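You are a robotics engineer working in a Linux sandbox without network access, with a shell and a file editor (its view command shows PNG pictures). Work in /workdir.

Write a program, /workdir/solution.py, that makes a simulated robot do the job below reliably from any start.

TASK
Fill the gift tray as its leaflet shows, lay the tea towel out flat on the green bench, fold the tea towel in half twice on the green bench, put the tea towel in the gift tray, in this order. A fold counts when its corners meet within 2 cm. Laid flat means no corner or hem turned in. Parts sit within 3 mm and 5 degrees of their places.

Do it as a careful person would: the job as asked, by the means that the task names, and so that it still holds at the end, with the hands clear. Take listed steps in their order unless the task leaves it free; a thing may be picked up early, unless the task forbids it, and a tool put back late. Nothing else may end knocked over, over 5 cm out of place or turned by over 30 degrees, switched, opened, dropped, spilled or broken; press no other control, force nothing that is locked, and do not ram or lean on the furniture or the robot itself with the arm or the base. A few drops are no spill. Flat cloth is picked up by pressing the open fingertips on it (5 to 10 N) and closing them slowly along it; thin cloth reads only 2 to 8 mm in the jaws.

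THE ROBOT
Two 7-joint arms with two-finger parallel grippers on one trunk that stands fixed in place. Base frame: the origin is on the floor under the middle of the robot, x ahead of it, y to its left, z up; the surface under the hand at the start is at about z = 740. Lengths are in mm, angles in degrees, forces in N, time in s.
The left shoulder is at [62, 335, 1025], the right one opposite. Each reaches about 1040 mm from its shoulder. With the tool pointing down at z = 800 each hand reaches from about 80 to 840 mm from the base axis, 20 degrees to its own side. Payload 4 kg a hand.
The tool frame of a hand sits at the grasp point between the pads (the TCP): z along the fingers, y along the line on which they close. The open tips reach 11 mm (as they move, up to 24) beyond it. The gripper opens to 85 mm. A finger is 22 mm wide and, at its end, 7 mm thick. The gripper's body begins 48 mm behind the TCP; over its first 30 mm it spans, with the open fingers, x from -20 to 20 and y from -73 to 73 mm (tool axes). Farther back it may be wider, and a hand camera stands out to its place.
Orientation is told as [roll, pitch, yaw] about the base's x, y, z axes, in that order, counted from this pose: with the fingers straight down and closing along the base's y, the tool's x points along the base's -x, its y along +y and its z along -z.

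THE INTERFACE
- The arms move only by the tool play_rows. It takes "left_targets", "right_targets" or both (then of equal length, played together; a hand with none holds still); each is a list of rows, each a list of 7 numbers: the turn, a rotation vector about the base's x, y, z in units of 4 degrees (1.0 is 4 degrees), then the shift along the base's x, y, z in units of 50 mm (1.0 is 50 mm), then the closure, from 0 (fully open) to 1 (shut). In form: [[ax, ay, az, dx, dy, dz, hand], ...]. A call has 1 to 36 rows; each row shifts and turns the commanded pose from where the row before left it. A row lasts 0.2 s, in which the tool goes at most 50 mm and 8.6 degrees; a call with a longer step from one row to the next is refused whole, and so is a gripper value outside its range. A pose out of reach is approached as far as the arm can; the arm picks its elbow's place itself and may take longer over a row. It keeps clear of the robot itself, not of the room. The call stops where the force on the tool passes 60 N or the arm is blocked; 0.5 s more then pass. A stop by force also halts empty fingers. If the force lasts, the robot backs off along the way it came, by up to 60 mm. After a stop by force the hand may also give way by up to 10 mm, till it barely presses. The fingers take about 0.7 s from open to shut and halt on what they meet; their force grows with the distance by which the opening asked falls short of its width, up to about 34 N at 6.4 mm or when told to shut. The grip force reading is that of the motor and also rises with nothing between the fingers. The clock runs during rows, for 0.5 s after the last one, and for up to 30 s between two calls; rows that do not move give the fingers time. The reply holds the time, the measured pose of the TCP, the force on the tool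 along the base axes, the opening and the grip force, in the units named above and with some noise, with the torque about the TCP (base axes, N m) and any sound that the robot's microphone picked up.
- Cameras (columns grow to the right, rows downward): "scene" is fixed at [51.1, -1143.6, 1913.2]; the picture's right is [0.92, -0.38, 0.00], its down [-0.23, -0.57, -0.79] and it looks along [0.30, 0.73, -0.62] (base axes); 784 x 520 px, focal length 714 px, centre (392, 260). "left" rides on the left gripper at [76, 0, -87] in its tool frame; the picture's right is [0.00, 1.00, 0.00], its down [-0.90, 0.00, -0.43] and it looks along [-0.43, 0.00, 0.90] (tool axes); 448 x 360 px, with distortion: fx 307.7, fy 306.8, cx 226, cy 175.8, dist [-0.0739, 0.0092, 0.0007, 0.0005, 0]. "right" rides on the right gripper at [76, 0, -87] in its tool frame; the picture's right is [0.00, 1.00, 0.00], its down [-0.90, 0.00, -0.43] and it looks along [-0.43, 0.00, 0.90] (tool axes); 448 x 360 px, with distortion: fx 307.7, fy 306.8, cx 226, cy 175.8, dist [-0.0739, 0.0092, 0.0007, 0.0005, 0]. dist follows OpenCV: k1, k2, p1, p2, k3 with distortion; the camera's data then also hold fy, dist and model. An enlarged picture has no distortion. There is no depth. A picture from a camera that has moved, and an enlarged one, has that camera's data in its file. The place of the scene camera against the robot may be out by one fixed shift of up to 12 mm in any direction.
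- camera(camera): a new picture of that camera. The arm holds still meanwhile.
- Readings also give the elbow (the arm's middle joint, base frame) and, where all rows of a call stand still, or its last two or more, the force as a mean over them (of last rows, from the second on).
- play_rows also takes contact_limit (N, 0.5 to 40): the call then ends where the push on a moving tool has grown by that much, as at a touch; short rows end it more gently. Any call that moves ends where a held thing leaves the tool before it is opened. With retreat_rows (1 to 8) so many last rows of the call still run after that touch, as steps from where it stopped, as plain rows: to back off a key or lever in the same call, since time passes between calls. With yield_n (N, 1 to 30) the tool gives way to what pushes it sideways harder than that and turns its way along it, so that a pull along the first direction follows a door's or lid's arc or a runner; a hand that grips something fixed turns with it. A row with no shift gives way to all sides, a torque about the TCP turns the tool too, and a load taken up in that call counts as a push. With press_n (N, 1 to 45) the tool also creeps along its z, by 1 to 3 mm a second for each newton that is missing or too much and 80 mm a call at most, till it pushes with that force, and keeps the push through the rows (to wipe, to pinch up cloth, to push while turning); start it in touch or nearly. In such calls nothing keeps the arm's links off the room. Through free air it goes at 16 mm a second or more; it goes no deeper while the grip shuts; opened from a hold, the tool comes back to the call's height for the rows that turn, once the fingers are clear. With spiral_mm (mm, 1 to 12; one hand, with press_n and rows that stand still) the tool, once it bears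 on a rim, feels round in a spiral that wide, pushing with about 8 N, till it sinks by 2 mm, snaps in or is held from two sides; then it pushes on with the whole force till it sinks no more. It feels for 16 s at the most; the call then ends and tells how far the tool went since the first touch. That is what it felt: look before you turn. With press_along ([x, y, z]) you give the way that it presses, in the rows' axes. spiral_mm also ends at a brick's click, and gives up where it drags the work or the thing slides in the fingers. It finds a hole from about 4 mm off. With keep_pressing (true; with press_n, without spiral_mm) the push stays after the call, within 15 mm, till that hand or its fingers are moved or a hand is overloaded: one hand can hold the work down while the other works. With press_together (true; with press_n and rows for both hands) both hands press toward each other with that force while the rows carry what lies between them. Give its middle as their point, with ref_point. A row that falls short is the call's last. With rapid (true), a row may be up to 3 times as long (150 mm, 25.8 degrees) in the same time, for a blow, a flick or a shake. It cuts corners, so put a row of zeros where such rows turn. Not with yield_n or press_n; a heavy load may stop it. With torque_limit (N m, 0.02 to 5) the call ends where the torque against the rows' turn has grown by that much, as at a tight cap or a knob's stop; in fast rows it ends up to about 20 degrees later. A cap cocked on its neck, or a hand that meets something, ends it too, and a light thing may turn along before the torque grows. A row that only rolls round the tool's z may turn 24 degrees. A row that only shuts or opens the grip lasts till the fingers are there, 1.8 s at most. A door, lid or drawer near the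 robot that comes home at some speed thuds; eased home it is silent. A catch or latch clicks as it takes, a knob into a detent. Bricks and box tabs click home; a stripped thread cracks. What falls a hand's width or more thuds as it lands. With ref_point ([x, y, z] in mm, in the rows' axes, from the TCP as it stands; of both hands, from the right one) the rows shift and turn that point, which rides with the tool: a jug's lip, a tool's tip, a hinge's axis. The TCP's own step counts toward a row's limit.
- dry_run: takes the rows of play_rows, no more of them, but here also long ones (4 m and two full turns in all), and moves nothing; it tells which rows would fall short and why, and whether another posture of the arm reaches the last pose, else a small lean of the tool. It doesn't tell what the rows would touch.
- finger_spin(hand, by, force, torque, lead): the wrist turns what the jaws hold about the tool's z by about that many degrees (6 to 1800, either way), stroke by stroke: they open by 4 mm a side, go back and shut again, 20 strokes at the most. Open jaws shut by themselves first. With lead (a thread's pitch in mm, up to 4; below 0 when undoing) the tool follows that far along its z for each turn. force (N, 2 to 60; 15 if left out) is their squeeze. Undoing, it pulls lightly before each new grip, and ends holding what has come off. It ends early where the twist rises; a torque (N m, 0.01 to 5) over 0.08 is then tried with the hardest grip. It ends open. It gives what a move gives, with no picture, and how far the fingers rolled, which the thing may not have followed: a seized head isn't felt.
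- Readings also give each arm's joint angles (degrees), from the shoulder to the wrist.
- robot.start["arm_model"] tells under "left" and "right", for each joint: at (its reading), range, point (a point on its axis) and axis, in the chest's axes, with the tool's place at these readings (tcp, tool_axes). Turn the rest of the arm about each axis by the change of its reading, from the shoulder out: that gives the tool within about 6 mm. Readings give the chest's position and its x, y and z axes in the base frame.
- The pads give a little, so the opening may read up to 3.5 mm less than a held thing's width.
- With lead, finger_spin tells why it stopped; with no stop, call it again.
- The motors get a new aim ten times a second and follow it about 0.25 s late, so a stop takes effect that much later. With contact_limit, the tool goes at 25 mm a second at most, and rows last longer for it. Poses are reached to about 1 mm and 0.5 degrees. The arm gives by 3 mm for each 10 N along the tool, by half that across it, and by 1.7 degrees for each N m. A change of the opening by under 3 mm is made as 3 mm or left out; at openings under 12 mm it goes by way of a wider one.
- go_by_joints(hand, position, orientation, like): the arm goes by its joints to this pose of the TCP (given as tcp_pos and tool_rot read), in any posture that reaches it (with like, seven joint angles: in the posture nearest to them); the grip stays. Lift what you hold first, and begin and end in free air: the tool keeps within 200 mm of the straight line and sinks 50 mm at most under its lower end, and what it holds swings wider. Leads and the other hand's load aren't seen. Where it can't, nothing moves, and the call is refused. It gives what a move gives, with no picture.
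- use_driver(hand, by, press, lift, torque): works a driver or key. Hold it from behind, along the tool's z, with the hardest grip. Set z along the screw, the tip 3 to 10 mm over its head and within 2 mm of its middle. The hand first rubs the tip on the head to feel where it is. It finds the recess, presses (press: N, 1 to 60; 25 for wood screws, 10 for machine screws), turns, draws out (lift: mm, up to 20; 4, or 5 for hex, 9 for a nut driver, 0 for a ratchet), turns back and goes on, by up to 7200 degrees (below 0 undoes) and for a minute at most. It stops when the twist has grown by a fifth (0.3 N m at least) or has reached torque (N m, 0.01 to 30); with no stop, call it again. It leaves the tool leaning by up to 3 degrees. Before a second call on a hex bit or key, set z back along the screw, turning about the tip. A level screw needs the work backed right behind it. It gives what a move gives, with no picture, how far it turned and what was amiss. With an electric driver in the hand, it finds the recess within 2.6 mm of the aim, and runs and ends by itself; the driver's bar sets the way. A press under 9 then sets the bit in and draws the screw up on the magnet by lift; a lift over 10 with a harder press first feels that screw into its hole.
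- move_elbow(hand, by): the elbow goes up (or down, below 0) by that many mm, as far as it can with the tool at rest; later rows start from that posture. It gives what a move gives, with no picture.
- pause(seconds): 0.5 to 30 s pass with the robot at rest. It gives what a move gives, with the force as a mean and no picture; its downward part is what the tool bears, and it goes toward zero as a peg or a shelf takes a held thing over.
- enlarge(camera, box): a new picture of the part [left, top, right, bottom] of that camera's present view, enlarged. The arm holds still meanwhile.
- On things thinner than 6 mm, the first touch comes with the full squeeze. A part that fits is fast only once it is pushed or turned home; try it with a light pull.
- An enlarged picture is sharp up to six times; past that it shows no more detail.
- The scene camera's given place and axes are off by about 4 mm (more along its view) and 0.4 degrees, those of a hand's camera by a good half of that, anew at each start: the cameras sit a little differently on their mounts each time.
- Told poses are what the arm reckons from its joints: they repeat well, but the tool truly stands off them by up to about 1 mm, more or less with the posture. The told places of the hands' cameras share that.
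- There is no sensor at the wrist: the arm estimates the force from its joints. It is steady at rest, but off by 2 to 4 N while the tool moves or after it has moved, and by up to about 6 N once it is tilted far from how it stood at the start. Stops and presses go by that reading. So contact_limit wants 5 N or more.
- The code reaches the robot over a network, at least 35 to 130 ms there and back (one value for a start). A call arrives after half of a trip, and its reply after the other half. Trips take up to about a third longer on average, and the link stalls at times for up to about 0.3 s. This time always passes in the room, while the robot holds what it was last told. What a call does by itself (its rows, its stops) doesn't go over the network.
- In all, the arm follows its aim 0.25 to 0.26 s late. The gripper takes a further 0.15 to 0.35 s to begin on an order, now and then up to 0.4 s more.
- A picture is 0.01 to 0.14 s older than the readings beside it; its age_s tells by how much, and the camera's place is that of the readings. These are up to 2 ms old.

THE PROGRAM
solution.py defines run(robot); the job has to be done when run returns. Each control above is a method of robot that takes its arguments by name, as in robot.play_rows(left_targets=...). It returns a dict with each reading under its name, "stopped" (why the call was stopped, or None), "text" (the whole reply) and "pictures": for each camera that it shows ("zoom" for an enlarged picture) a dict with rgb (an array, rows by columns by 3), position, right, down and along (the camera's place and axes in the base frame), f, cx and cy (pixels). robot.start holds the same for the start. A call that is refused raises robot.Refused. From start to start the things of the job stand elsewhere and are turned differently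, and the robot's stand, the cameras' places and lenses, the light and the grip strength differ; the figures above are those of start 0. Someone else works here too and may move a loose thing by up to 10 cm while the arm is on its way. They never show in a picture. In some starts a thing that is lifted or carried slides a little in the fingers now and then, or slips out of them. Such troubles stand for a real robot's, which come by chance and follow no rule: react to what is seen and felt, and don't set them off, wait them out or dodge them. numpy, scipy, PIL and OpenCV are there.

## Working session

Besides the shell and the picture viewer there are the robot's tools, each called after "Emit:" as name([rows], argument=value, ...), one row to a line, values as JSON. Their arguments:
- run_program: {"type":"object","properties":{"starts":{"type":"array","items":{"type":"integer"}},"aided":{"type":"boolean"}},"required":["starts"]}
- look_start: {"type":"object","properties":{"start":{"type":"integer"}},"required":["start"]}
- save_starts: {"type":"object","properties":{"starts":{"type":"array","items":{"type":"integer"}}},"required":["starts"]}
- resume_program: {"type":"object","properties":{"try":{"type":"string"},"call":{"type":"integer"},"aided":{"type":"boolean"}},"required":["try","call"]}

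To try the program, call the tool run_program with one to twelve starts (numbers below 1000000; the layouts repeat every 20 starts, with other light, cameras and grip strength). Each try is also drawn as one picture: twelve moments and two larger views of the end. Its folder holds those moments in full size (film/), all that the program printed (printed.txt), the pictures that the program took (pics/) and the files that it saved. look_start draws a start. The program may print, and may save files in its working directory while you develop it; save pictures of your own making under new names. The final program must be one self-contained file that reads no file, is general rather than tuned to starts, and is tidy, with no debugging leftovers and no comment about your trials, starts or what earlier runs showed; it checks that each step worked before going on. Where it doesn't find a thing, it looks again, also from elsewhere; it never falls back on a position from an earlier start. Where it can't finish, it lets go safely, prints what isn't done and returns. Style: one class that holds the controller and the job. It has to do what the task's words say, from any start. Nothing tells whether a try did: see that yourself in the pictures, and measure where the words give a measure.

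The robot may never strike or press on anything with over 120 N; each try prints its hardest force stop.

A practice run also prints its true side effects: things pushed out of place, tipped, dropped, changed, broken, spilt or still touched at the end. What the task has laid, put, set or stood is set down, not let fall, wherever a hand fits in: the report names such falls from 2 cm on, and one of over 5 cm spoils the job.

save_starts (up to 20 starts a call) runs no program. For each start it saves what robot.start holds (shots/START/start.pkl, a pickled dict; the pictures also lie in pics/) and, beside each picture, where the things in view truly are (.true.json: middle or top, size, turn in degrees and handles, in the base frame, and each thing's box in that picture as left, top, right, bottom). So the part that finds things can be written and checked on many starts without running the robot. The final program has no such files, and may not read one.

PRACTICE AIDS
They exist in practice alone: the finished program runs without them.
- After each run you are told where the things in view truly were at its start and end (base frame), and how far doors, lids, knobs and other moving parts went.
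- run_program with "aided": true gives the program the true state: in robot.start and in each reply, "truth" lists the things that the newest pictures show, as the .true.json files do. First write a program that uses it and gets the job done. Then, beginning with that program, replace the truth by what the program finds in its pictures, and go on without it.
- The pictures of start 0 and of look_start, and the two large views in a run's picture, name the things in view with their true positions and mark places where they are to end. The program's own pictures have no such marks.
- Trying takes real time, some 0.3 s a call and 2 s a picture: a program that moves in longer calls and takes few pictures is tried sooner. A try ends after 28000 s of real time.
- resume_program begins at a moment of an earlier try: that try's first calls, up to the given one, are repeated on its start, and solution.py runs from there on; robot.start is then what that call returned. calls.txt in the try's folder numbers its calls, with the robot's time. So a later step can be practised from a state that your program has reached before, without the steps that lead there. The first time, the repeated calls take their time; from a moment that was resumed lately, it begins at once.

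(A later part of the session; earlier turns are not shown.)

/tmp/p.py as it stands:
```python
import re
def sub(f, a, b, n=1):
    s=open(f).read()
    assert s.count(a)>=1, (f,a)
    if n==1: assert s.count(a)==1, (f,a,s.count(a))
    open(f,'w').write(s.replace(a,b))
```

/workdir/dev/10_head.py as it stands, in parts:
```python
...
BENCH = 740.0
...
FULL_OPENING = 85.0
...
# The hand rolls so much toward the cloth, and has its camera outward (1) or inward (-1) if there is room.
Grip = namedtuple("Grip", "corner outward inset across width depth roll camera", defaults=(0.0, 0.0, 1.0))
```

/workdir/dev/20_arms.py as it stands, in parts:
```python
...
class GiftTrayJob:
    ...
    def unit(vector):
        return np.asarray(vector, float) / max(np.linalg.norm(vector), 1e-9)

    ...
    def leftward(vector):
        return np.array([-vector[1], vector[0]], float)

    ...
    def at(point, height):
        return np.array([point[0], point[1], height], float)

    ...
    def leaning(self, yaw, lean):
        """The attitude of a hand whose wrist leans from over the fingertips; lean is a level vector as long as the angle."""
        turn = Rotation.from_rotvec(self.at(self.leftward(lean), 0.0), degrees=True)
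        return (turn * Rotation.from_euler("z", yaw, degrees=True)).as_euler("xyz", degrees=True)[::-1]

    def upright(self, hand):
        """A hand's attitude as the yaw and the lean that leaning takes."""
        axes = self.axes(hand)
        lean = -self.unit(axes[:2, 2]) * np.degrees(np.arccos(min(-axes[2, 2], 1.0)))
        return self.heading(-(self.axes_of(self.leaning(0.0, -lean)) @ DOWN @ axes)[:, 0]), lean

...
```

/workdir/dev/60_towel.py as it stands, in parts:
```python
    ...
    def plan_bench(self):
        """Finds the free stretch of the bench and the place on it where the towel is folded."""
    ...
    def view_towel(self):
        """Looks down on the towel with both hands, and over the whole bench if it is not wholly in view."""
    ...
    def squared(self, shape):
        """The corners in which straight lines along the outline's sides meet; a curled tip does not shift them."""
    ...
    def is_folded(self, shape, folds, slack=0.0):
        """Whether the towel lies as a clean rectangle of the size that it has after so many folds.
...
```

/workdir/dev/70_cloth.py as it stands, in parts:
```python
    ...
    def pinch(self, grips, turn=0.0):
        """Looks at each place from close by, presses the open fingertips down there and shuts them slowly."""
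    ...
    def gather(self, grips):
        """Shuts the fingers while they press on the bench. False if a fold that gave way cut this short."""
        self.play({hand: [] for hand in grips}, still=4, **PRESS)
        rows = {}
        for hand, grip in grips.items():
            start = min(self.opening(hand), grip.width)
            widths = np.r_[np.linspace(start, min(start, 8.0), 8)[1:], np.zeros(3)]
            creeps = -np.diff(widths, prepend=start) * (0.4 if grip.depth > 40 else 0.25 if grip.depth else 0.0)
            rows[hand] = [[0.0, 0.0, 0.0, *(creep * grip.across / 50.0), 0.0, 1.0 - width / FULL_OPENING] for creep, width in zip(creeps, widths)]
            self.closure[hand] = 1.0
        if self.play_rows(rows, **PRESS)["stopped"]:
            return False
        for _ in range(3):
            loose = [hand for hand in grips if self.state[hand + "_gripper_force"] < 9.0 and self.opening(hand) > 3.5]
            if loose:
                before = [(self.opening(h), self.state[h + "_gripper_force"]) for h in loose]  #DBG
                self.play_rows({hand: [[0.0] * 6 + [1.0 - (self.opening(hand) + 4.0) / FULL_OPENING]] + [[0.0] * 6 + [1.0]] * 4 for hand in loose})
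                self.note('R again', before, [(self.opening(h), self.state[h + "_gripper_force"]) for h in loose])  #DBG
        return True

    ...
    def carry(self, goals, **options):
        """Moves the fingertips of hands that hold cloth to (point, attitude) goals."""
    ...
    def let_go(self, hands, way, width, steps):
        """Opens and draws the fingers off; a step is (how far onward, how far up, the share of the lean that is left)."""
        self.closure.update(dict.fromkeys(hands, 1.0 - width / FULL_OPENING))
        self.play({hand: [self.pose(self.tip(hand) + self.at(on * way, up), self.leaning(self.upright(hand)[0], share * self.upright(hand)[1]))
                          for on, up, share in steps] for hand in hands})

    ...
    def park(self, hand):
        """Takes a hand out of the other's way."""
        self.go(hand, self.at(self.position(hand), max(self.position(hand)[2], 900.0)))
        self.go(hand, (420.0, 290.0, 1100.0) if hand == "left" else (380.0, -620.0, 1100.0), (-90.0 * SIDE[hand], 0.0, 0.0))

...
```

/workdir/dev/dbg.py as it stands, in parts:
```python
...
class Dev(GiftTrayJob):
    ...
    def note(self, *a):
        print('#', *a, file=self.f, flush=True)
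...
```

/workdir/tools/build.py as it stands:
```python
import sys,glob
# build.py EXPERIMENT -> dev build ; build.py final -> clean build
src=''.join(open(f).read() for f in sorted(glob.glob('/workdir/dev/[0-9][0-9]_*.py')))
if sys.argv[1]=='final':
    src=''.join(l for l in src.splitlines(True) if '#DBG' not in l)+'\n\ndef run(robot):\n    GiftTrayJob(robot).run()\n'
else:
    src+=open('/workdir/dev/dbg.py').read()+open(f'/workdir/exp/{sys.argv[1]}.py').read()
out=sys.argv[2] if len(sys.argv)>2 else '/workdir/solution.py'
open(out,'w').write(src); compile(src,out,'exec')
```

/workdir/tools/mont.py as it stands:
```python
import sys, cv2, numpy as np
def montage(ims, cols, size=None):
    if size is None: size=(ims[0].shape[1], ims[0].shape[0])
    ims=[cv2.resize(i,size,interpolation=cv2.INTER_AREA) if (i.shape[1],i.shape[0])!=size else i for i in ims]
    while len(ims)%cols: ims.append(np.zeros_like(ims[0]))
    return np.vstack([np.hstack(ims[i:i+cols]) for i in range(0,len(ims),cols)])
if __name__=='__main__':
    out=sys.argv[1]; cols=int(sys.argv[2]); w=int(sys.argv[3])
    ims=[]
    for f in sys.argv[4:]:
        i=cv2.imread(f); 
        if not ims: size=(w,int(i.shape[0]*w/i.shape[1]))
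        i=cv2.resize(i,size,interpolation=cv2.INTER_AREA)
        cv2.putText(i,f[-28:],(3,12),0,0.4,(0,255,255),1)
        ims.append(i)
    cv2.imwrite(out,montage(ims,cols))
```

```bash
cd /workdir; ls runs/079_start7 | head -80; grep -n "PACKET" -A 40 runs/079_start7/log.txt | cut -c1-330
```

```text
001_survey.pkl
002_shape.jpg
002_shape.pkl
003_ironed.jpg
004_ironed.jpg
005_shape.jpg
005_shape.pkl
006_corner.jpg
007_corner.jpg
008_pinched.jpg
009_pinched.jpg
010_corner.jpg
011_corner.jpg
012_corner.jpg
013_corner.jpg
014_down.jpg
015_down.jpg
016_free.jpg
017_free.jpg
018_ironed.jpg
019_ironed.jpg
020_shape.jpg
020_shape.pkl
021_corner.jpg
022_corner.jpg
023_pinched.jpg
024_pinched.jpg
025_corner.jpg
026_corner.jpg
027_down.jpg
028_down.jpg
029_free.jpg
030_free.jpg
031_ironed.jpg
032_ironed.jpg
033_shape.jpg
033_shape.pkl
034_corner.jpg
035_pinched.jpg
036_packet.jpg
037_down.jpg
038_free.jpg
039_shape.jpg
039_shape.pkl
040_ironed.jpg
041_shape.jpg
041_shape.pkl
calls.txt
film
film.png
log.txt
pics
printed.txt
solution.py
135:# R PACKET 112
136-[113 t520]  R p[448.6 -255.2 1119.4] a[90 8 0] F[-1.4 -0.7 0.8] o85.2 g0.1 j3=-5 j7=-108 ey=-315 
137-[114 t523]  R p[381.3 -619.2 1099.3] a[90 0 0] F[-1.2 -0.5 1.6] o85.2 g0.0 j3=17 j7=-43 ey=-395 
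138-[115 t529]  L p[307.2 104.0 970.5] a[85 0 -5] F[2.4 -1.0 -0.2] o85.2 g0.0 j3=-25 j7=42 ey=314 
139-[116 t530]  L p[305.2 104.2 867.9] a[85 0 -5] F[2.8 -0.6 0.5] o85.2 g0.1 j3=-22 j7=32 ey=274 
140-# saved 034_corner
141-# corner [289.7 156.1] [289.7 156.7] true minus seen [[0.0, -7.0, 1.0], [2.0, -7.0, 10.0]]
142-[118 t532]  L p[306.9 105.2 793.1] a[85 0 -5] F[0.6 -0.1 0.1] o65.2 g0.0 j3=-12 j7=22 ey=215 
143-[119 t533]  L p[306.3 105.7 761.8] a[85 0 -5] F[0.4 -0.7 2.0] o65.2 g0.1 j3=-6 j7=18 ey=179 
144-[120 t534] {'press_n': 8, 'press_along': [0.0, 0.0, -1.0]} L p[305.8 105.5 760.2] a[85 0 -5] F[1.3 -0.4 6.9] o65.5 g1.3 j3=-6 j7=18 ey=179 
145-[121 t538] {'press_n': 8, 'press_along': [0.0, 0.0, -1.0]} L p[331.9 102.4 767.6] a[85 0 -5] F[1.2 -0.5 8.8] o6.8 g19.2 j3=-9 j7=22 ey=195 
146-# saved 035_pinched
147-# R pinched 122 [6.8] [[334, 102, 744]] TRUE [[318,126,757],[325,138,762],[301,147,749],[329,132,767]] open 0.24 top 777 d [15,37,16,29,28,9]
148-[123 t539]  L p[358.5 101.2 835.2] a[85 0 8] F[2.1 -0.5 -0.8] o4.0 g24.9 j3=-29 j7=44 ey=279 
149-[124 t541]  L p[418.3 94.6 902.8] a[85 0 18] F[0.8 0.9 -1.0] o4.0 g24.8 j3=-31 j7=53 ey=290 
150-[125 t543]  L p[487.6 89.5 1039.8] a[85 0 18] F[2.0 -0.2 1.8] o4.0 g24.9 j3=-30 j7=57 ey=274 
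151-# saved 036_packet
152-# R packet 126 [4.0] [[480, 90, 1017]] TRUE [[477,118,1034],[485,130,1033],[445,86,845],[481,120,1038]] open 0.12 top 1050 d [14,199,6,197,194,12]
153-[127 t544] move_elbow {'hand': 'left', 'by': 120} L p[488.2 88.8 1039.7] a[85 0 18] F[1.9 1.1 0.4] o4.0 g24.8 j3=-23 j7=60 ey=261 left hand out of reach, approached as far as the arm can: row 1
154-[128 t547]  L p[548.7 354.2 1041.5] a[84 0 10] F[2.0 -0.7 -0.2] o4.0 g24.9 j3=-20 j7=90 ey=386 
155-[129 t549] move_elbow {'hand': 'left', 'by': 120} L p[548.7 354.1 1041.2] a[84 0 10] F[1.7 -0.6 -1.5] o4.0 g25.2 j3=-2 j7=97 ey=348 left hand out of reach, approached as far as the arm can: row 1
156-[130 t551]  L p[548.8 353.8 960.4] a[84 0 10] F[2.9 -0.8 -1.1] o4.0 g24.6 j3=-1 j7=97 ey=346 
157-[131 t552]  L p[525.7 356.2 935.5] a[84 0 10] F[2.2 -1.7 -0.3] o4.0 g24.8 j3=-2 j7=98 ey=350 
158-[132 t553]  L p[466.3 362.5 914.8] a[84 0 10] F[2.2 0.4 -1.0] o4.0 g24.9 j3=-2 j7=98 ey=353 
159-[133 t554]  L p[412.2 367.8 865.9] a[84 0 8] F[1.6 0.9 -1.7] o4.0 g24.9 j3=-2 j7=98 ey=356 
160-[134 t556]  L p[387.5 370.9 813.3] a[84 0 6] F[2.0 0.8 0.8] o4.0 g25.0 j3=-1 j7=100 ey=359 
161-[135 t557]  L p[376.6 372.3 781.5] a[84 0 4] F[-0.2 0.7 7.2] o4.0 g24.6 j3=-1 j7=100 ey=367 
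162-# saved 037_down
163-# R down 136 [4.0] [[375, 372, 757]] TRUE [[368,402,771],[374,411,777],[496,359,745],[371,403,777]] open 0.21 top 792 d [12,136,7,136,138,9]
164-[137 t559]  L p[360.5 373.0 844.2] a[84 0 4] F[0.9 0.4 2.0] o40.0 g0.0 j3=-3 j7=101 ey=361 
165-# saved 038_free
166-# R free 138 [40.0] [[359, 373, 820]] TRUE [[322,410,745],[339,429,747],[496,359,745],[320,400,745]] open 0.25 top 791 d [26,181,10,172,181,35]
167-[139 t561]  L p[424.5 329.9 999.6] a[90 0 0] F[1.2 -0.3 -1.1] o85.2 g0.1 j3=-5 j7=89 ey=341 
168-# saved 039_shape
169-# R view TRUE [[322,410,745],[339,429,747],[496,359,745],[320,400,745]] open 0.25 top 791 d [26,181,10,172,181,35]
170-# R in tray 1.0 1.05 [[-72.0, -95.0], [-97.0, 94.0], [25.0, 133.0], [45.0, -95.0]]
171-[141 t563]  L p[418.9 391.1 830.9] a[84 0 0] F[2.7 -0.3 0.5] o0.0 g15.3 j3=-2 j7=105 ey=372 
172-[142 t564]  L p[418.2 390.5 781.1] a[84 0 0] F[1.9 -1.3 0.4] o0.0 g15.4 j3=-1 j7=104 ey=378 
173-[143 t565] {'press_n': 8, 'press_along': [0.0, 0.0, -1.0]} L p[417.6 390.3 773.2] a[84 0 0] F[1.4 0.5 -0.5] o0.0 g15.0 j3=-1 j7=104 ey=379 
174-[144 t568] {'press_n': 8, 'press_along': [0.0, 0.0, -1.0]} L p[382.6 394.7 760.7] a[84 0 0] F[4.6 -1.9 7.6] o77.2 g3.1 j3=-1 j7=104 ey=387 
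175-[145 t569]  L p[380.2 394.4 803.6] a[84 0 0] F[2.5 -1.5 0.6] o75.1 g0.1 j3=-3 j7=104 ey=381 stopped in row 3 (left hand): the held thing left the tool; the commanded pose is now the measured one
```

```bash
cd /workdir; ls exp; cat exp/prim.py | head -150; cat tools/r.sh
```

```text
all.py
c1.py
c2.py
c3.py
c4.py
c5.py
c6.py
c7.py
close.py
d1.py
d2.py
d3.py
d4.py
d5.py
d6.py
d7.py
d8.py
d9.py
e1.py
e2.py
e3.py
f1.py
f2.py
f3.py
f4.py
f5.py
f6.py
f7.py
f8.py
f9.py
fill.py
g1.py
g2.py
g3.py
m1.py
m2.py
m3.py
m4.py
m5.py
m6.py
m7.py
none.py
p1.py
prim.py
survey.py
t1.py
t2.py
t3.py
t_common.py
towel.py
def nudge(j, hand, point, by, floor, force=6, yaw=None):
    j.closure[hand]=1.0
    att=j.leaning(j.upright(hand)[0] if yaw is None else yaw, np.clip((370.0-point[0])/5.0,0.0,25.0)*AHEAD)
    for h,step in ((60.0,40.0),(6.0,15.0)): j.move({hand:j.pose(j.at(point,floor+h),att)},step=step)
    j.play({hand:[]},still=3,press_n=force,press_along=[0.0,0.0,-1.0])
    j.debug_held('pressed',[])
    n=int(np.ceil(np.linalg.norm(by)/5.0))
    j.play_rows({hand:[[0,0,0,*(np.asarray(by)/n/50.0),0,1.0]]*n+[[0]*6+[1.0]]},press_n=force,press_along=[0.0,0.0,-1.0])
    j.debug_held('dragged',[hand])
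    j.move({hand:(j.position(hand)+60.0*UP,None)},step=25.0)
    j.debug_held('free',[hand])
def iron(j, spots, floor, reach, force=8):
    """spots: hand -> (point, way, yaw)"""
    for h in spots: j.closure[h]=1.0
    for hh,step in ((60.0,40.0),(6.0,15.0)): j.move({h:j.pose(j.at(p,floor+hh),(yaw,0.0,0.0)) for h,(p,way,yaw) in spots.items()},step=step)
    j.play({h:[] for h in spots},still=3,press_n=force,press_along=[0.0,0.0,-1.0])
    widths=np.linspace(0.0,reach,9)
    rows={h:[[0,0,0,*(more/2*way/50.0),(j.tip_length(w)-j.tip_length(w-more))/50.0,1.0-w/FULL_OPENING] for more,w in zip(np.diff(widths),widths[1:])] for h,(p,way,yaw) in spots.items()}
    for h in spots:
        rows[h]=[[0.0]*6+[r[-1]] for r in rows[h][:1]]+[[*a[:6],b[6]] for a,b in zip(rows[h],rows[h][1:]+rows[h][-1:])]
        j.closure[h]=rows[h][-1][-1]
    j.play_rows(rows,press_n=force,press_along=[0.0,0.0,-1.0])
    j.debug_held('ironed',list(spots))
    j.move({h:(j.position(h)+60.0*UP,None) for h in spots},step=25.0)
    j.debug_held('free',list(spots))
def spine_transfer(j, shape, depth=50.0, roll=5.0, held=48.0):
    j.steps.append('tray')
    a,b,c,d=corners=j.squared(shape)
    outward=j.unit(d-c); inward=-j.leftward(outward)
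    grip=Grip(d,outward,np.linalg.norm(d-c)/2,inward,depth+10.0,depth,roll,-1.0)
    j.park('right'); j.raise_elbow()
    real=j.find_corner; j.find_corner=lambda h,g,reach=0: g
    j.pinch({'left':grip}); j.find_corner=real
    along=j.direction(j.tray[2]+90.0); along*=np.sign(along[0]); across=j.leftward(along)
    length,yaw=WIDTH/2-held,j.upright('left')[0]
    def swing(foot,way,floor,stops):
        for angle,lean in stops:
            out,up=(length-4.0)*j.direction(angle)
            j.carry({'left':(j.at(foot-out*way,floor+up),j.leaning(yaw,lean*way))},step=18.0)
    foot=j.tip('left')[:2]+length*inward
    swing(foot,inward,BENCH+4.0,((25.0,5.0),(55.0,10.0)))
    j.carry({'left':(j.at(foot-20.0*inward,BENCH+length+115.0),None)},step=25.0,still=2)
    j.debug_held('packet',['left']); j.show('scene',j.call('camera',camera='scene')['pictures']['scene']['rgb'][100:460,150:598])
    j.raise_elbow()
    foot=j.tray_point(COMPARTMENT[0])+WIDTH/4*across
    yaw+=j.heading(across)-j.heading(inward)
    j.carry({'left':(j.at(foot-5*across,BENCH+length+115.0),j.leaning(yaw,-8.0*across))},step=25.0)
    j.raise_elbow()
    j.carry({'left':(j.at(foot,BENCH+length+25.0),None)},step=20.0,still=3)
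    j.debug_held('packet over',['left'])
    swing(foot-8*across,across,BENCH+TRAY_FLOOR+6.0,((80.0,-8.0),(58.0,-8.0),(35.0,-4.0),(15.0,0.0)))
    j.carry({'left':(j.at(foot-(length+2)*across,BENCH+TRAY_FLOOR+10.0),(yaw,0,0))},step=12.0,still=1)
    j.debug_held('down',['left'])
    j.let_go(['left'],-across,40.0,[(on,up,1.0) for on,up in ((2,0),(5,1),(10,2),(15,3),(15,12),(15,30),(15,65))])
    j.debug_held('free',['left'])
    j.view_tray()
#!/bin/bash
# r.sh RUN START [pattern] [cols] [width] : result lines and a montage of one try
cd /workdir; d=runs/$1_start$2; echo "== $d"
grep -e '^# R ' -e 'left the' -e REFUSED -e 'real time' $d/log.txt | sed -e 's/np.float64//g' -e 's/^\(\[[0-9]* t[0-9]*\]\).*stopped in/\1 STOP/' -e 's/; the commanded.*//' -e 's/^# R //' | cut -c1-190 | uniq
[ -n "$3" ] && python3 tools/mont.py view/$2.png ${4:-5} ${5:-320} $(ls $d/*.jpg | grep -E "$3")
```

```bash
cd /workdir; for d in runs/074_start7 runs/076_start7 runs/077_start126 runs/077_start134 runs/077_start132 runs/077_start135 runs/079_start7; do echo $d; grep -A7 -E "^# R pinched [0-9]+ \[[0-9.]+\] " $d/log.txt | grep -E "R pinched|R packet" | tail -2 | cut -c1-200; grep "R packet" $d/log.txt | cut -c1-200; ls $d/*pinched* | tail -1; done; python3 tools/mont.py view/a.png 4 448 $(for d in runs/074_start7 runs/076_start7 runs/077_start126 runs/077_start134 runs/077_start132 runs/077_start135 runs/079_start7; do ls $d/*pinched* | tail -1; done)
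```

```text
runs/074_start7
# R pinched 25 [8.8] [[363, 50, 743]] TRUE [[354,98,755],[350,96,750],[350,96,742],[349,78,759]] open 0.23 top 782 d [7,25,21,8,14,20]
# R packet 29 [7.9] [[510, 48, 1017]] TRUE [[503,94,1034],[500,93,1032],[499,93,1018],[504,75,1038]] open 0.07 top 1055 d [4,27,19,14,17,19]
# R packet 29 [7.9] [[510, 48, 1017]] TRUE [[503,94,1034],[500,93,1032],[499,93,1018],[504,75,1038]] open 0.07 top 1055 d [4,27,19,14,17,19]
# R packet over 33 [7.9] [[535, 349, 937]] TRUE [[532,396,952],[529,395,950],[529,395,936],[529,378,956]] open 0.07 top 976 d [4,26,19,14,16,18]
runs/074_start7/004_pinched.jpg
runs/076_start7
# R pinched 50 [7.9] [[364, 56, 743]] TRUE [[351,83,788],[356,87,776],[344,86,746],[357,66,783]] open 0.22 top 790 d [14,44,19,32,43,22]
# R packet 54 [6.0] [[510, 55, 1017]] TRUE [[515,84,1062],[518,85,1047],[496,89,1025],[521,64,1057]] open 0.07 top 1062 d [15,48,21,31,42,23]
# R packet 54 [6.0] [[510, 55, 1017]] TRUE [[515,84,1062],[518,85,1047],[496,89,1025],[521,64,1057]] open 0.07 top 1062 d [15,48,21,31,42,23]
runs/076_start7/012_pinched.jpg
runs/077_start126
# R pinched 480 [4.3] [[340, 86, 743]] TRUE [[357,98,782],[332,111,751],[338,109,768],[340,113,774]] open 0.23 top 782 d [42,7,24,18,26,24]
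# R packet 484 [4.1] [[487, 82, 1018]] TRUE [[516,103,1049],[482,106,1030],[495,104,1043],[499,108,1048]] open 0.11 top 1051 d [39,8,18,18,22,25]
# R packet 484 [4.1] [[487, 82, 1018]] TRUE [[516,103,1049],[482,106,1030],[495,104,1043],[499,108,1048]] open 0.11 top 1051 d [39,8,18,18,22,25]
runs/077_start126/098_pinched.jpg
runs/077_start134
# R pinched 400 [7.9] [[366, 60, 743]] TRUE [[353,73,741],[362,81,782],[359,96,758],[363,75,748]] open 0.24 top 782 d [43,24,12,28,29,35]
# R packet 404 [7.2] [[514, 59, 1016]] TRUE [[496,70,997],[527,78,1055],[513,94,1034],[513,74,1022]] open 0.08 top 1055 d [66,23,30,30,47,36]
# R packet 404 [7.2] [[514, 59, 1016]] TRUE [[496,70,997],[527,78,1055],[513,94,1034],[513,74,1022]] open 0.08 top 1055 d [66,23,30,30,47,36]
runs/077_start134/087_pinched.jpg
runs/077_start132
# R pinched 423 [8.5] [[389, 118, 744]] TRUE [[389,106,752],[353,144,752],[353,150,741],[390,105,757]] open 0.25 top 770 d [52,60,5,13,58,54]
# R packet 427 [7.6] [[524, 174, 1016]] TRUE [[528,164,1025],[496,203,1037],[488,203,1022],[531,163,1030]] open 0.1 top 1046 d [52,59,6,17,56,54]
# R packet 427 [7.6] [[524, 174, 1016]] TRUE [[528,164,1025],[496,203,1037],[488,203,1022],[531,163,1030]] open 0.1 top 1046 d [52,59,6,17,56,54]
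runs/077_start132/090_pinched.jpg
runs/077_start135
# R pinched 400 [7.6] [[355, 44, 743]] TRUE [[342,61,762],[328,65,741],[352,68,743],[355,74,765]] open 0.25 top 779 d [26,23,19,24,23,37]
# R packet 404 [6.8] [[502, 37, 1016]] TRUE [[498,52,1039],[465,33,868],[501,62,1015],[511,67,1037]] open 0.11 top 1052 d [175,25,20,154,26,178]
# R packet 404 [6.8] [[502, 37, 1016]] TRUE [[498,52,1039],[465,33,868],[501,62,1015],[511,67,1037]] open 0.11 top 1052 d [175,25,20,154,26,178]
runs/077_start135/089_pinched.jpg
runs/079_start7
# R pinched 122 [6.8] [[334, 102, 744]] TRUE [[318,126,757],[325,138,762],[301,147,749],[329,132,767]] open 0.24 top 777 d [15,37,16,29,28,9]
# R packet 126 [4.0] [[480, 90, 1017]] TRUE [[477,118,1034],[485,130,1033],[445,86,845],[481,120,1038]] open 0.12 top 1050 d [14,199,6,197,194,12]
# R packet 126 [4.0] [[480, 90, 1017]] TRUE [[477,118,1034],[485,130,1033],[445,86,845],[481,120,1038]] open 0.12 top 1050 d [14,199,6,197,194,12]
runs/079_start7/035_pinched.jpg
```

View /workdir/view/a.png

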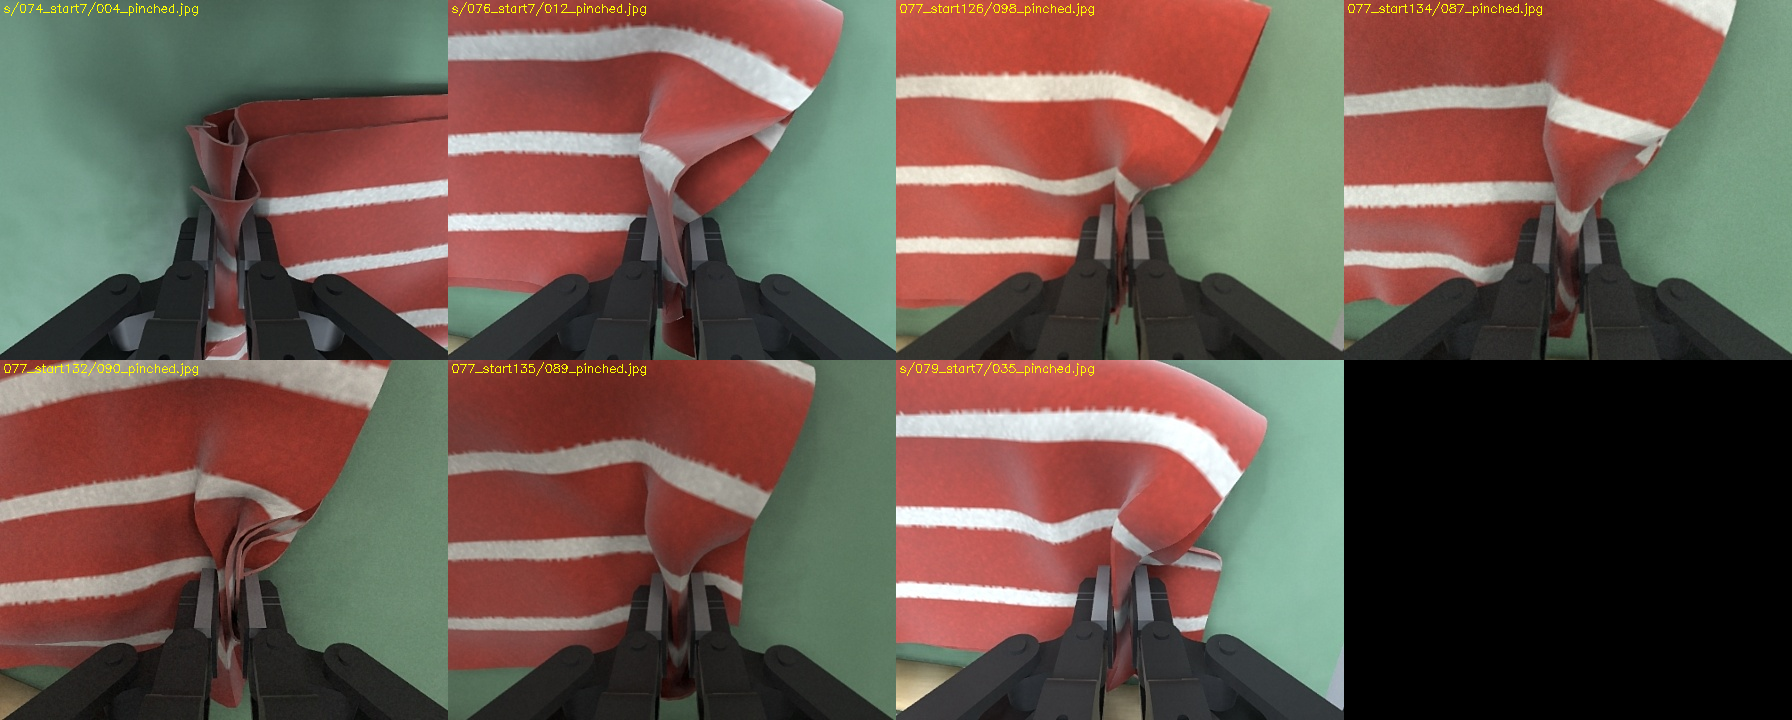

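```bash
cd /workdir; cp dev/70_cloth.py old/70_b079.py; cp dev/60_towel.py old/60_b079.py; python3 - <<'E'
exec(open('/tmp/p.py').read())
sub('dev/70_cloth.py','''            creeps = -np.diff(widths, prepend=start) * (0.4 if grip.depth > 40 else 0.25 if grip.depth else 0.0)
            rows[hand] = [[0.0, 0.0, 0.0, *(creep * grip.across / 50.0), 0.0, 1.0 - width / FULL_OPENING] for creep, width in zip(creeps, widths)]
''','''            creeps = -np.diff(widths, prepend=start) * (0.4 if grip.depth > 40 else 0.25 if grip.depth else 0.0)
            rolls = np.diff(np.clip(grip.roll * (grip.width + 7.0) / (np.r_[start, widths] + 7.0), 0.0, grip.roll + grip.curl))
            rows[hand] = [[*(-roll / 4.0 * self.leftward(grip.across)), 0.0, *((creep - 0.4 * roll) / 50.0 * grip.across), 0.0, 1.0 - width / FULL_OPENING]
                          for roll, creep, width in zip(rolls, creeps, widths)]
''')
sub('dev/10_head.py','''Grip = namedtuple("Grip", "corner outward inset across width depth roll camera", defaults=(0.0, 0.0, 1.0))''','''Grip = namedtuple("Grip", "corner outward inset across width depth roll camera curl", defaults=(0.0, 0.0, 1.0, 0.0))''')
E
cat > exp/m8.py <<'E'
def experiment(j):
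    j.refind(); j.plan_bench()
    for k,(depth,roll,curl) in enumerate(((55,5,9),(55,7,8),(45,6,9),(55,5,0),(55,5,9))):
        shape=j.view_towel(); j.is_folded(shape,2)
        a,_,_,d=corners=j.squared(shape)
        inward=-j.leftward(j.unit(a-d))
        grip=Grip(a,j.unit(a-d),50.0,inward,depth+10.0,depth,roll,-1.0,curl)
        j.note('R TRIAL',depth,roll,curl)
        j.steps.append('tray'); j.park('right')
        j.pinch({'left':grip})
        tip=j.tip('left'); yaw=j.upright('left')[0]
        j.carry({'left':(tip+j.at(8*inward,60),j.leaning(yaw,0*inward))},step=18.0)
        j.debug_held('packet',['left'])
        j.carry({'left':(j.at(tip[:2]-(25 if tip[0]>j.front+100 else 5)*inward,BENCH+10),j.leaning(yaw,4*inward))},step=12.0,still=1)
        j.let_go(["left"], -inward, 40.0, [(on, up, 1.0) for on, up in ((2, 0), (5, 1), (10, 2), (15, 3), (15, 12), (15, 30), (15, 65))])
        j.debug_held('free',['left'])
        j.steps.append('fold')
E
python3 tools/build.py m8; python3 tools/check.py | grep -v 'unused local'
```

```text
undefined attrs {'shots'}
unused methods {'run'}
unused attrs {'variant'}
unused globals {'json'}
```

Emit:
resume_program(try="079_start7", call=112, aided=true)

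```text
start 7: the program ran to its end; ended at 280 s after 101 calls; force stops 0; side effects: none; picture: runs/080_start7/film.png
truly, at the start (base frame, mm): gift tray middle [419.0, 304.0, 755.0], turned -96.0 degrees; candle tin middle [538.0, 96.0, 761.0], turned -69.0 degrees; match jar middle [608.0, 135.0, 769.0], turned -74.0 degrees; beeswax votive middle [452.0, 69.0, 765.0], turned 117.0 degrees; tin lid middle [286.0, 15.0, 746.0], turned -87.0 degrees; jar cork middle [370.0, 39.0, 751.0], turned 32.0 degrees; tea towel middle [380.0, -123.0, 761.0], its own corners [[476.0, -21.0, 751.0], [485.0, -76.0, 746.0], [312.0, -248.0, 741.0], [407.0, -42.0, 762.0]], 21% lying open; green bench top [588.0, -244.0, 740.0], turned -90.0 degrees; gift tray top [422.0, 342.0, 744.0], turned -96.0 degrees; gift tray leaflet middle [761.0, 136.0, 873.0], turned -94.0 degrees
truly, at the end (base frame, mm): gift tray middle [419.0, 304.0, 755.0], turned -96.0 degrees; candle tin middle [491.0, 201.0, 769.0], turned -69.0 degrees; match jar middle [405.0, 210.0, 777.0], turned -75.0 degrees; beeswax votive middle [452.0, 69.0, 765.0], turned 117.0 degrees; tin lid middle [491.0, 201.0, 787.0], turned -87.0 degrees; jar cork middle [370.0, 39.0, 751.0], turned 32.0 degrees; tea towel middle [344.0, -125.0, 759.0], its own corners [[431.0, -42.0, 786.0], [476.0, -98.0, 741.0], [343.0, -266.0, 741.0], [344.0, -28.0, 745.0]], 23% lying open; gift tray top [422.0, 342.0, 744.0], turned -96.0 degrees; yellow t-shirt middle [472.0, -568.0, 775.0], its own corners (two of the hem, then the upper outer ends) [[392.0, -564.0, 743.0], [468.0, -546.0, 742.0], [490.0, -667.0, 741.0], [412.0, -496.0, 743.0]], the middle of its top edge [565.0, -621.0, 742.0],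 17% lying open; folded yellow t-shirt middle [460.0, -835.0, 771.0], turned -89.0 degrees; folded yellow t-shirt middle [457.0, -832.0, 750.0], turned -91.0 degrees; gift tray leaflet middle [761.0, 136.0, 873.0], turned -94.0 degrees
CRASH ^^
  File "solution.py", line 1046, in pinch
    grips = {hand: self.find_corner(hand, grip) for hand, grip in grips.items()}
                   ~~~~~~~~~~~~~~~~^^^^^^^^^^^^
  File "solution.py", line 993, in find_corner
    raise Failed("the towel was moved")
<run_path>.Failed: the towel was moved
```

```bash
cd /workdir; wc -l runs/079_start7/calls.txt; sed -n '403,410p' runs/079_start7/calls.txt | cut -c1-150; grep -E "^\[11[0-3] " runs/079_start7/log.txt | cut -c1-100
```

```text
443 runs/079_start7/calls.txt
403 515.5 s play_rows
404 518.9 s play_rows
405 518.9 s camera
406 519.0 s camera
407 520.0 s play_rows
408 523.1 s play_rows
409 528.9 s play_rows
410 530.5 s play_rows
[110 t519]  L p[450.4 125.5 1119.5] a[-90 8 0] F[2.2 1.5 -0.8] o85.2 g0.1 j3=5 j7=-120 ey=249 R p[44
[113 t520]  R p[448.6 -255.2 1119.4] a[90 8 0] F[-1.4 -0.7 0.8] o85.2 g0.1 j3=-5 j7=-108 ey=-315 
```

Emit:
resume_program(try="079_start7", call=406, aided=true)

```text
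start 7: the program ran to its end; ended at 697 s after 111 calls; force stops 0; side effects: none; picture: runs/081_start7/film.png
truly, at the start (base frame, mm): gift tray middle [419.0, 304.0, 755.0], turned -96.0 degrees; candle tin middle [538.0, 96.0, 761.0], turned -69.0 degrees; match jar middle [608.0, 135.0, 769.0], turned -74.0 degrees; beeswax votive middle [452.0, 69.0, 765.0], turned 117.0 degrees; tin lid middle [286.0, 15.0, 746.0], turned -87.0 degrees; jar cork middle [370.0, 39.0, 751.0], turned 32.0 degrees; tea towel middle [380.0, -123.0, 761.0], its own corners [[476.0, -21.0, 751.0], [485.0, -76.0, 746.0], [312.0, -248.0, 741.0], [407.0, -42.0, 762.0]], 21% lying open; green bench top [588.0, -244.0, 740.0], turned -90.0 degrees; gift tray top [422.0, 342.0, 744.0], turned -96.0 degrees; gift tray leaflet middle [761.0, 136.0, 873.0], turned -94.0 degrees
truly, at the end (base frame, mm): gift tray middle [419.0, 304.0, 755.0], turned -96.0 degrees; candle tin middle [491.0, 201.0, 769.0], turned -69.0 degrees; match jar middle [406.0, 209.0, 777.0], turned -74.0 degrees; beeswax votive middle [325.0, 217.0, 773.0], turned 117.0 degrees; tin lid middle [491.0, 201.0, 787.0], turned -87.0 degrees; jar cork middle [406.0, 209.0, 808.0], turned 32.0 degrees; tea towel middle [381.0, 90.0, 748.0], its own corners [[289.0, 158.0, 742.0], [319.0, 167.0, 765.0], [319.0, 173.0, 748.0], [284.0, 123.0, 741.0]], 28% lying open; yellow t-shirt middle [472.0, -568.0, 775.0], its own corners (two of the hem, then the upper outer ends) [[392.0, -564.0, 743.0], [468.0, -546.0, 742.0], [490.0, -667.0, 741.0], [412.0, -496.0, 743.0]], the middle of its top edge [565.0, -621.0, 742.0], 17% lying open; folded yellow t-shirt middle [460.0, -835.0, 771.0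], turned -89.0 degrees; folded yellow t-shirt middle [457.0, -832.0, 750.0], turned -91.0 degrees; gift tray leaflet middle [761.0, 136.0, 873.0], turned -94.0 degrees
```

```bash
cd /workdir; tools/r.sh 081 7 'pinched|packet|shape' 6 320
```

```text
== runs/081_start7
zone [-468.  144.] [ 454. -135.] 654.0
view TRUE [[292,150,750],[302,151,750],[290,150,741],[293,143,750]] open 0.27 top 763 d [10,12,7,15,9,12]
folded? 2 [150. 214. 147. 217.] gaps [6. 1. 2. 2.] 1.021 [0.99, 0.99, 1.0, 1.0]
TRIAL 55 5 9
pinched 28 [6.5] [[335, 101, 745]] TRUE [[327,146,757],[333,149,751],[319,144,741],[328,137,756]] open 0.25 top 773 d [9,19,9,18,18,14]
packet 30 [3.1] [[342, 102, 803]] TRUE [[344,145,815],[324,159,749],[312,157,741],[341,138,814]] open 0.25 top 831 d [70,81,8,15,82,70]
free 33 [40.0] [[315, 104, 815]] TRUE [[310,152,750],[325,160,751],[312,158,741],[293,139,742]] open 0.27 top 767 d [17,27,23,17,11,39]
view TRUE [[310,152,750],[325,160,751],[312,158,741],[293,139,742]] open 0.27 top 767 d [17,27,23,17,11,39]
folded? 2 [156. 229. 147. 217.] gaps [19.  3.  3.  4.] 1.007 [0.93, 0.85, 0.96, 0.97]
TRIAL 55 7 8
again [(4.0, 7.5)] [(3.6, 25.0)]
pinched 48 [3.6] [[340, 110, 746]] TRUE [[339,145,765],[337,161,750],[323,158,741],[339,136,753]] open 0.25 top 772 d [22,30,15,17,32,25]
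packet 50 [3.6] [[347, 111, 802]] TRUE [[351,145,821],[334,166,749],[322,164,741],[347,136,810]] open 0.25 top 827 d [77,79,15,15,87,69]
free 53 [40.8] [[300, 114, 816]] TRUE [[299,155,742],[328,169,750],[316,167,741],[284,138,741]] open 0.28 top 766 d [33,43,23,15,21,55]
view TRUE [[299,155,742],[328,169,750],[316,167,741],[284,138,741]] open 0.28 top 766 d [33,43,23,15,21,55]
folded? 2 [163. 232. 157. 228.] gaps [13. 19.  4. 10.] 0.994 [0.91, 0.84, 0.87, 0.94]
TRIAL 45 6 9
pinched 67 [3.6] [[321, 113, 743]] TRUE [[318,139,765],[327,168,750],[315,166,741],[321,128,749]] open 0.25 top 767 d [34,39,20,15,36,40]
packet 69 [3.6] [[328, 112, 800]] TRUE [[333,137,823],[326,171,748],[316,169,741],[330,127,807]] open 0.26 top 825 d [83,79,19,12,90,74]
free 72 [40.4] [[301, 117, 815]] TRUE [[294,156,741],[328,171,749],[317,171,741],[282,134,741]] open 0.28 top 766 d [38,51,25,14,27,60]
view TRUE [[294,156,741],[328,171,749],[317,171,741],[282,134,741]] open 0.28 top 766 d [38,51,25,14,27,60]
folded? 2 [167. 231. 149. 229.] gaps [16. 18.  2.  8.] 0.997 [0.9, 0.8, 0.85, 0.92]
TRIAL 55 5 0
pinched 86 [6.5] [[330, 118, 744]] TRUE [[329,146,745],[325,167,752],[314,168,741],[328,124,744]] open 0.26 top 766 d [22,46,22,16,27,44]
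packet 88 [4.8] [[338, 117, 802]] TRUE [[340,143,801],[323,170,750],[313,170,743],[338,122,802]] open 0.26 top 829 d [60,80,21,12,69,72]
free 91 [39.6] [[310, 123, 815]] TRUE [[309,146,743],[323,171,750],[313,171,743],[296,132,741]] open 0.27 top 768 d [29,43,19,12,25,48]
view TRUE [[309,146,743],[323,171,750],[313,171,743],[296,132,741]] open 0.27 top 768 d [29,43,19,12,25,48]
folded? 2 [169. 215. 146. 230.] gaps [ 5. 17.  1.  7.] 1.01 [0.84, 0.81, 0.84, 0.88]
TRIAL 55 5 9
again [(4.3, 6.4)] [(4.0, 25.1)]
pinched 106 [4.0] [[349, 127, 744]] TRUE [[349,134,751],[348,161,762],[336,170,746],[327,123,741]] open 0.26 top 782 d [29,48,27,22,39,48]
packet 108 [4.0] [[358, 125, 801]] TRUE [[359,132,808],[361,158,820],[329,172,748],[340,127,796]] open 0.25 top 837 d [29,67,23,80,78,44]
free 111 [40.0] [[311, 138, 815]] TRUE [[289,158,742],[319,167,765],[319,173,748],[284,123,741]] open 0.28 top 782 d [39,61,35,18,34,61]
# real time 478
```

View /workdir/view/7.png

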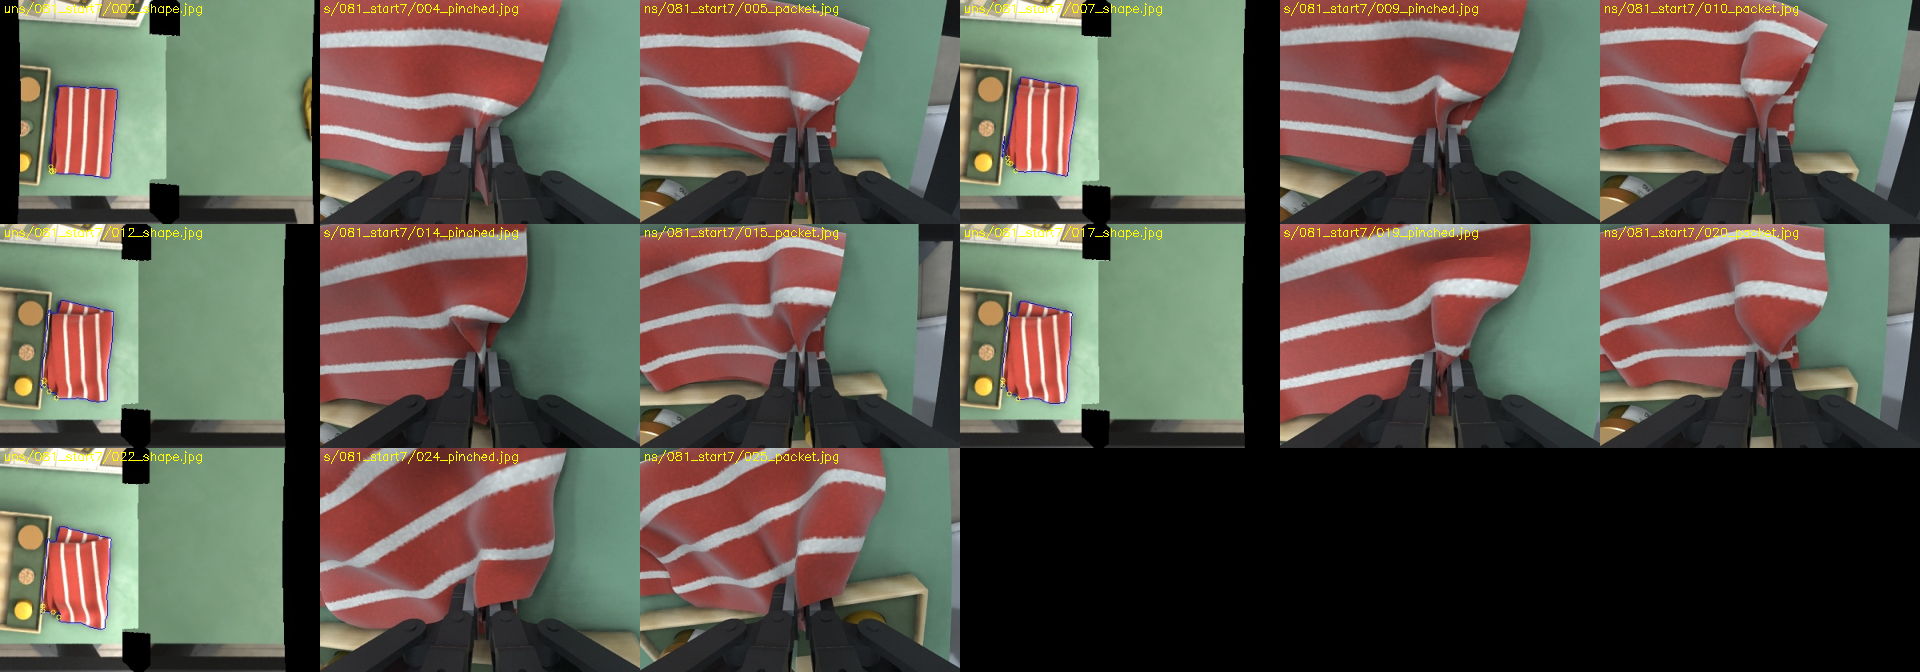

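```bash
cd /workdir; grep -l "spine_transfer(j" runs/07*/solution.py; for r in 070 072 073 074 075 076 078; do for d in runs/${r}_start*; do echo == $d; grep -E "^# R (pinched|packet|down|free|view|in tray)" $d/log.txt | tail -9 | cut -c1-190; done; done 2>/dev/null | head -90
```

```text
runs/078_start7/solution.py
== runs/070_start7
# R view TRUE [[314,-275,744],[315,11,750],[300,12,745],[302,-282,743]] open 0.52 top 758 d [286,294,14,16,287,293]
# R pinched 25 [0.0, 0.0] [[476, -109, 973], [360, -258, 938]] TRUE [[314,-275,744],[315,11,750],[300,12,745],[302,-282,743]] open 0.52 top 758 d [286,294,14,16,287,293]
== runs/072_start7
# R view TRUE [[323,-187,743],[322,100,753],[311,99,747],[322,-191,741]] open 0.51 top 754 d [287,290,5,13,286,291]
# R pinched 26 [6.8, 3.1] [[514, -148, 742], [334, -147, 742]] TRUE [[327,-148,746],[326,98,753],[316,98,747],[328,-148,751]] open 0.44 top 763 d [246,246,5,12,246,246]
# R down mates [[530.0, 105.0], [314.0, 102.0]] 36 [6.5, 3.1] [[509, 61, 753], [329, 59, 755]] TRUE [[323,60,757],[325,98,753],[314,97,747],[324,62,763]] open 0.26 top 773 d [38,40,6,13,39,3
# R down open 39 [16.3, 16.1] [[509, 61, 756], [329, 59, 757]] TRUE [[325,59,763],[325,99,753],[314,97,747],[328,68,773]] open 0.26 top 774 d [41,41,14,13,43,37]
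# R free 42 [22.3, 22.1] [[506, 131, 836], [326, 129, 837]] TRUE [[321,72,758],[325,98,752],[314,97,746],[320,80,764]] open 0.26 top 772 d [27,25,10,13,29,22]
# R view TRUE [[321,72,758],[325,98,752],[314,97,746],[320,80,764]] open 0.26 top 772 d [27,25,10,13,29,22]
== runs/073_start7
# R view TRUE [[323,-187,743],[322,100,753],[311,99,747],[322,-191,741]] open 0.51 top 754 d [287,290,5,13,286,291]
# R pinched 26 [6.8, 6.5] [[514, -148, 741], [335, -146, 742]] TRUE [[324,-149,747],[325,96,753],[314,95,748],[328,-148,746]] open 0.44 top 760 d [245,243,4,12,244,244]
# R down mates [528. 102.] [312.  98.] 39 [6.5, 2.9] [[506, 67, 755], [328, 63, 755]] TRUE [[318,64,760],[324,96,753],[314,96,747],[322,64,759]] open 0.25 top 774 d [33,35,4,12,35,33]
# R down stroked 43 [22.3, 22.1] [[506, 107, 757], [327, 103, 758]] TRUE [[314,96,761],[322,98,748],[313,96,743],[314,76,746]] open 0.26 top 762 d [15,20,25,10,18,23]
# R down pressed 46 [22.3, 22.1] [[506, 107, 745], [327, 103, 747]] TRUE [[315,102,752],[323,98,748],[313,96,741],[315,77,747]] open 0.26 top 762 d [10,20,25,12,13,22]
# R free 49 [22.3, 22.1] [[506, 107, 806], [327, 103, 807]] TRUE [[314,100,756],[323,98,749],[313,96,741],[315,77,747]] open 0.26 top 766 d [12,20,25,13,16,23]
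# R view TRUE [[314,100,756],[323,98,749],[313,96,741],[315,77,747]] open 0.26 top 766 d [12,20,25,13,16,23]
== runs/074_start7
# R view TRUE [[314,100,756],[323,98,749],[313,96,741],[315,77,747]] open 0.26 top 766 d [12,20,25,13,16,23]
# R pinched 25 [8.8] [[363, 50, 743]] TRUE [[354,98,755],[350,96,750],[350,96,742],[349,78,759]] open 0.23 top 782 d [7,25,21,8,14,20]
# R packet 29 [7.9] [[510, 48, 1017]] TRUE [[503,94,1034],[500,93,1032],[499,93,1018],[504,75,1038]] open 0.07 top 1055 d [4,27,19,14,17,19]
# R packet over 33 [7.9] [[535, 349, 937]] TRUE [[532,396,952],[529,395,950],[529,395,936],[529,378,956]] open 0.07 top 976 d [4,26,19,14,16,18]
# R down 39 [7.9] [[365, 371, 755]] TRUE [[361,418,769],[358,417,766],[359,417,758],[357,399,773]] open 0.21 top 795 d [4,24,20,8,11,19]
# R free 41 [40.0] [[350, 373, 819]] TRUE [[316,428,761],[307,421,755],[313,421,747],[310,412,762]] open 0.25 top 771 d [13,18,17,10,16,12]
# R view TRUE [[316,428,761],[307,421,755],[313,421,747],[310,412,762]] open 0.25 top 771 d [13,18,17,10,16,12]
# R in tray 1.0 1.06
== runs/075_start7
# R view TRUE [[314,100,756],[323,98,749],[313,96,741],[315,77,747]] open 0.26 top 766 d [12,20,25,13,16,23]
== runs/076_start7
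# R view TRUE [[314,100,756],[323,98,749],[313,96,741],[315,77,747]] open 0.26 top 766 d [12,20,25,13,16,23]
# R pinched 50 [7.9] [[364, 56, 743]] TRUE [[351,83,788],[356,87,776],[344,86,746],[357,66,783]] open 0.22 top 790 d [14,44,19,32,43,22]
# R packet 54 [6.0] [[510, 55, 1017]] TRUE [[515,84,1062],[518,85,1047],[496,89,1025],[521,64,1057]] open 0.07 top 1062 d [15,48,21,31,42,23]
# R down 62 [5.2] [[380, 369, 758]] TRUE [[373,401,800],[383,398,789],[367,403,762],[382,378,800]] open 0.22 top 807 d [15,48,25,32,39,23]
# R free 64 [40.0] [[364, 370, 819]] TRUE [[333,418,770],[329,414,757],[319,409,745],[334,396,775]] open 0.26 top 775 d [14,36,23,16,30,26]
# R view TRUE [[333,418,770],[329,414,757],[319,409,745],[334,396,775]] open 0.26 top 775 d [14,36,23,16,30,26]
# R in tray 1.0 1.08
== runs/078_start7
# R free 34 [61.9] [[339, 57, 779]] TRUE [[319,128,752],[328,123,748],[318,122,741],[318,113,748]] open 0.26 top 766 d [11,11,16,12,13,14]
# R view TRUE [[319,128,752],[328,123,748],[318,122,741],[318,113,748]] open 0.26 top 766 d [11,11,16,12,13,14]
# R pinched 47 [3.6] [[417, 9, 742]] TRUE [[317,123,751],[326,119,748],[317,117,741],[317,107,748]] open 0.23 top 777 d [10,12,16,12,12,15]
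# R packet 51 [3.1] [[424, 86, 952]] TRUE [[363,114,829],[349,89,832],[330,88,821],[361,152,854]] open 0.1 top 986 d [29,78,46,22,43,68]
# R packet over 55 [3.1] [[432, 411, 862]] TRUE [[349,421,745],[362,420,746],[351,369,745],[340,413,766]] open 0.1 top 896 d [13,50,24,52,52,31]
# R down 61 [3.1] [[421, 314, 754]] TRUE [[335,434,752],[349,431,750],[332,362,745],[326,416,748]] open 0.21 top 788 d [14,54,21,71,72,28]
# R free 63 [40.4] [[420, 299, 819]] TRUE [[335,434,752],[349,431,750],[332,362,745],[326,416,748]] open 0.23 top 786 d [14,54,21,71,72,28]
# R view TRUE [[335,434,752],[349,431,750],[332,362,745],[326,416,748]] open 0.23 top 786 d [14,54,21,71,72,28]
# R in tray 1.0 0.92 [[-84.0, -96.0], [-63.0, 100.0], [84.0, 75.0], [75.0, -98.0]]
```

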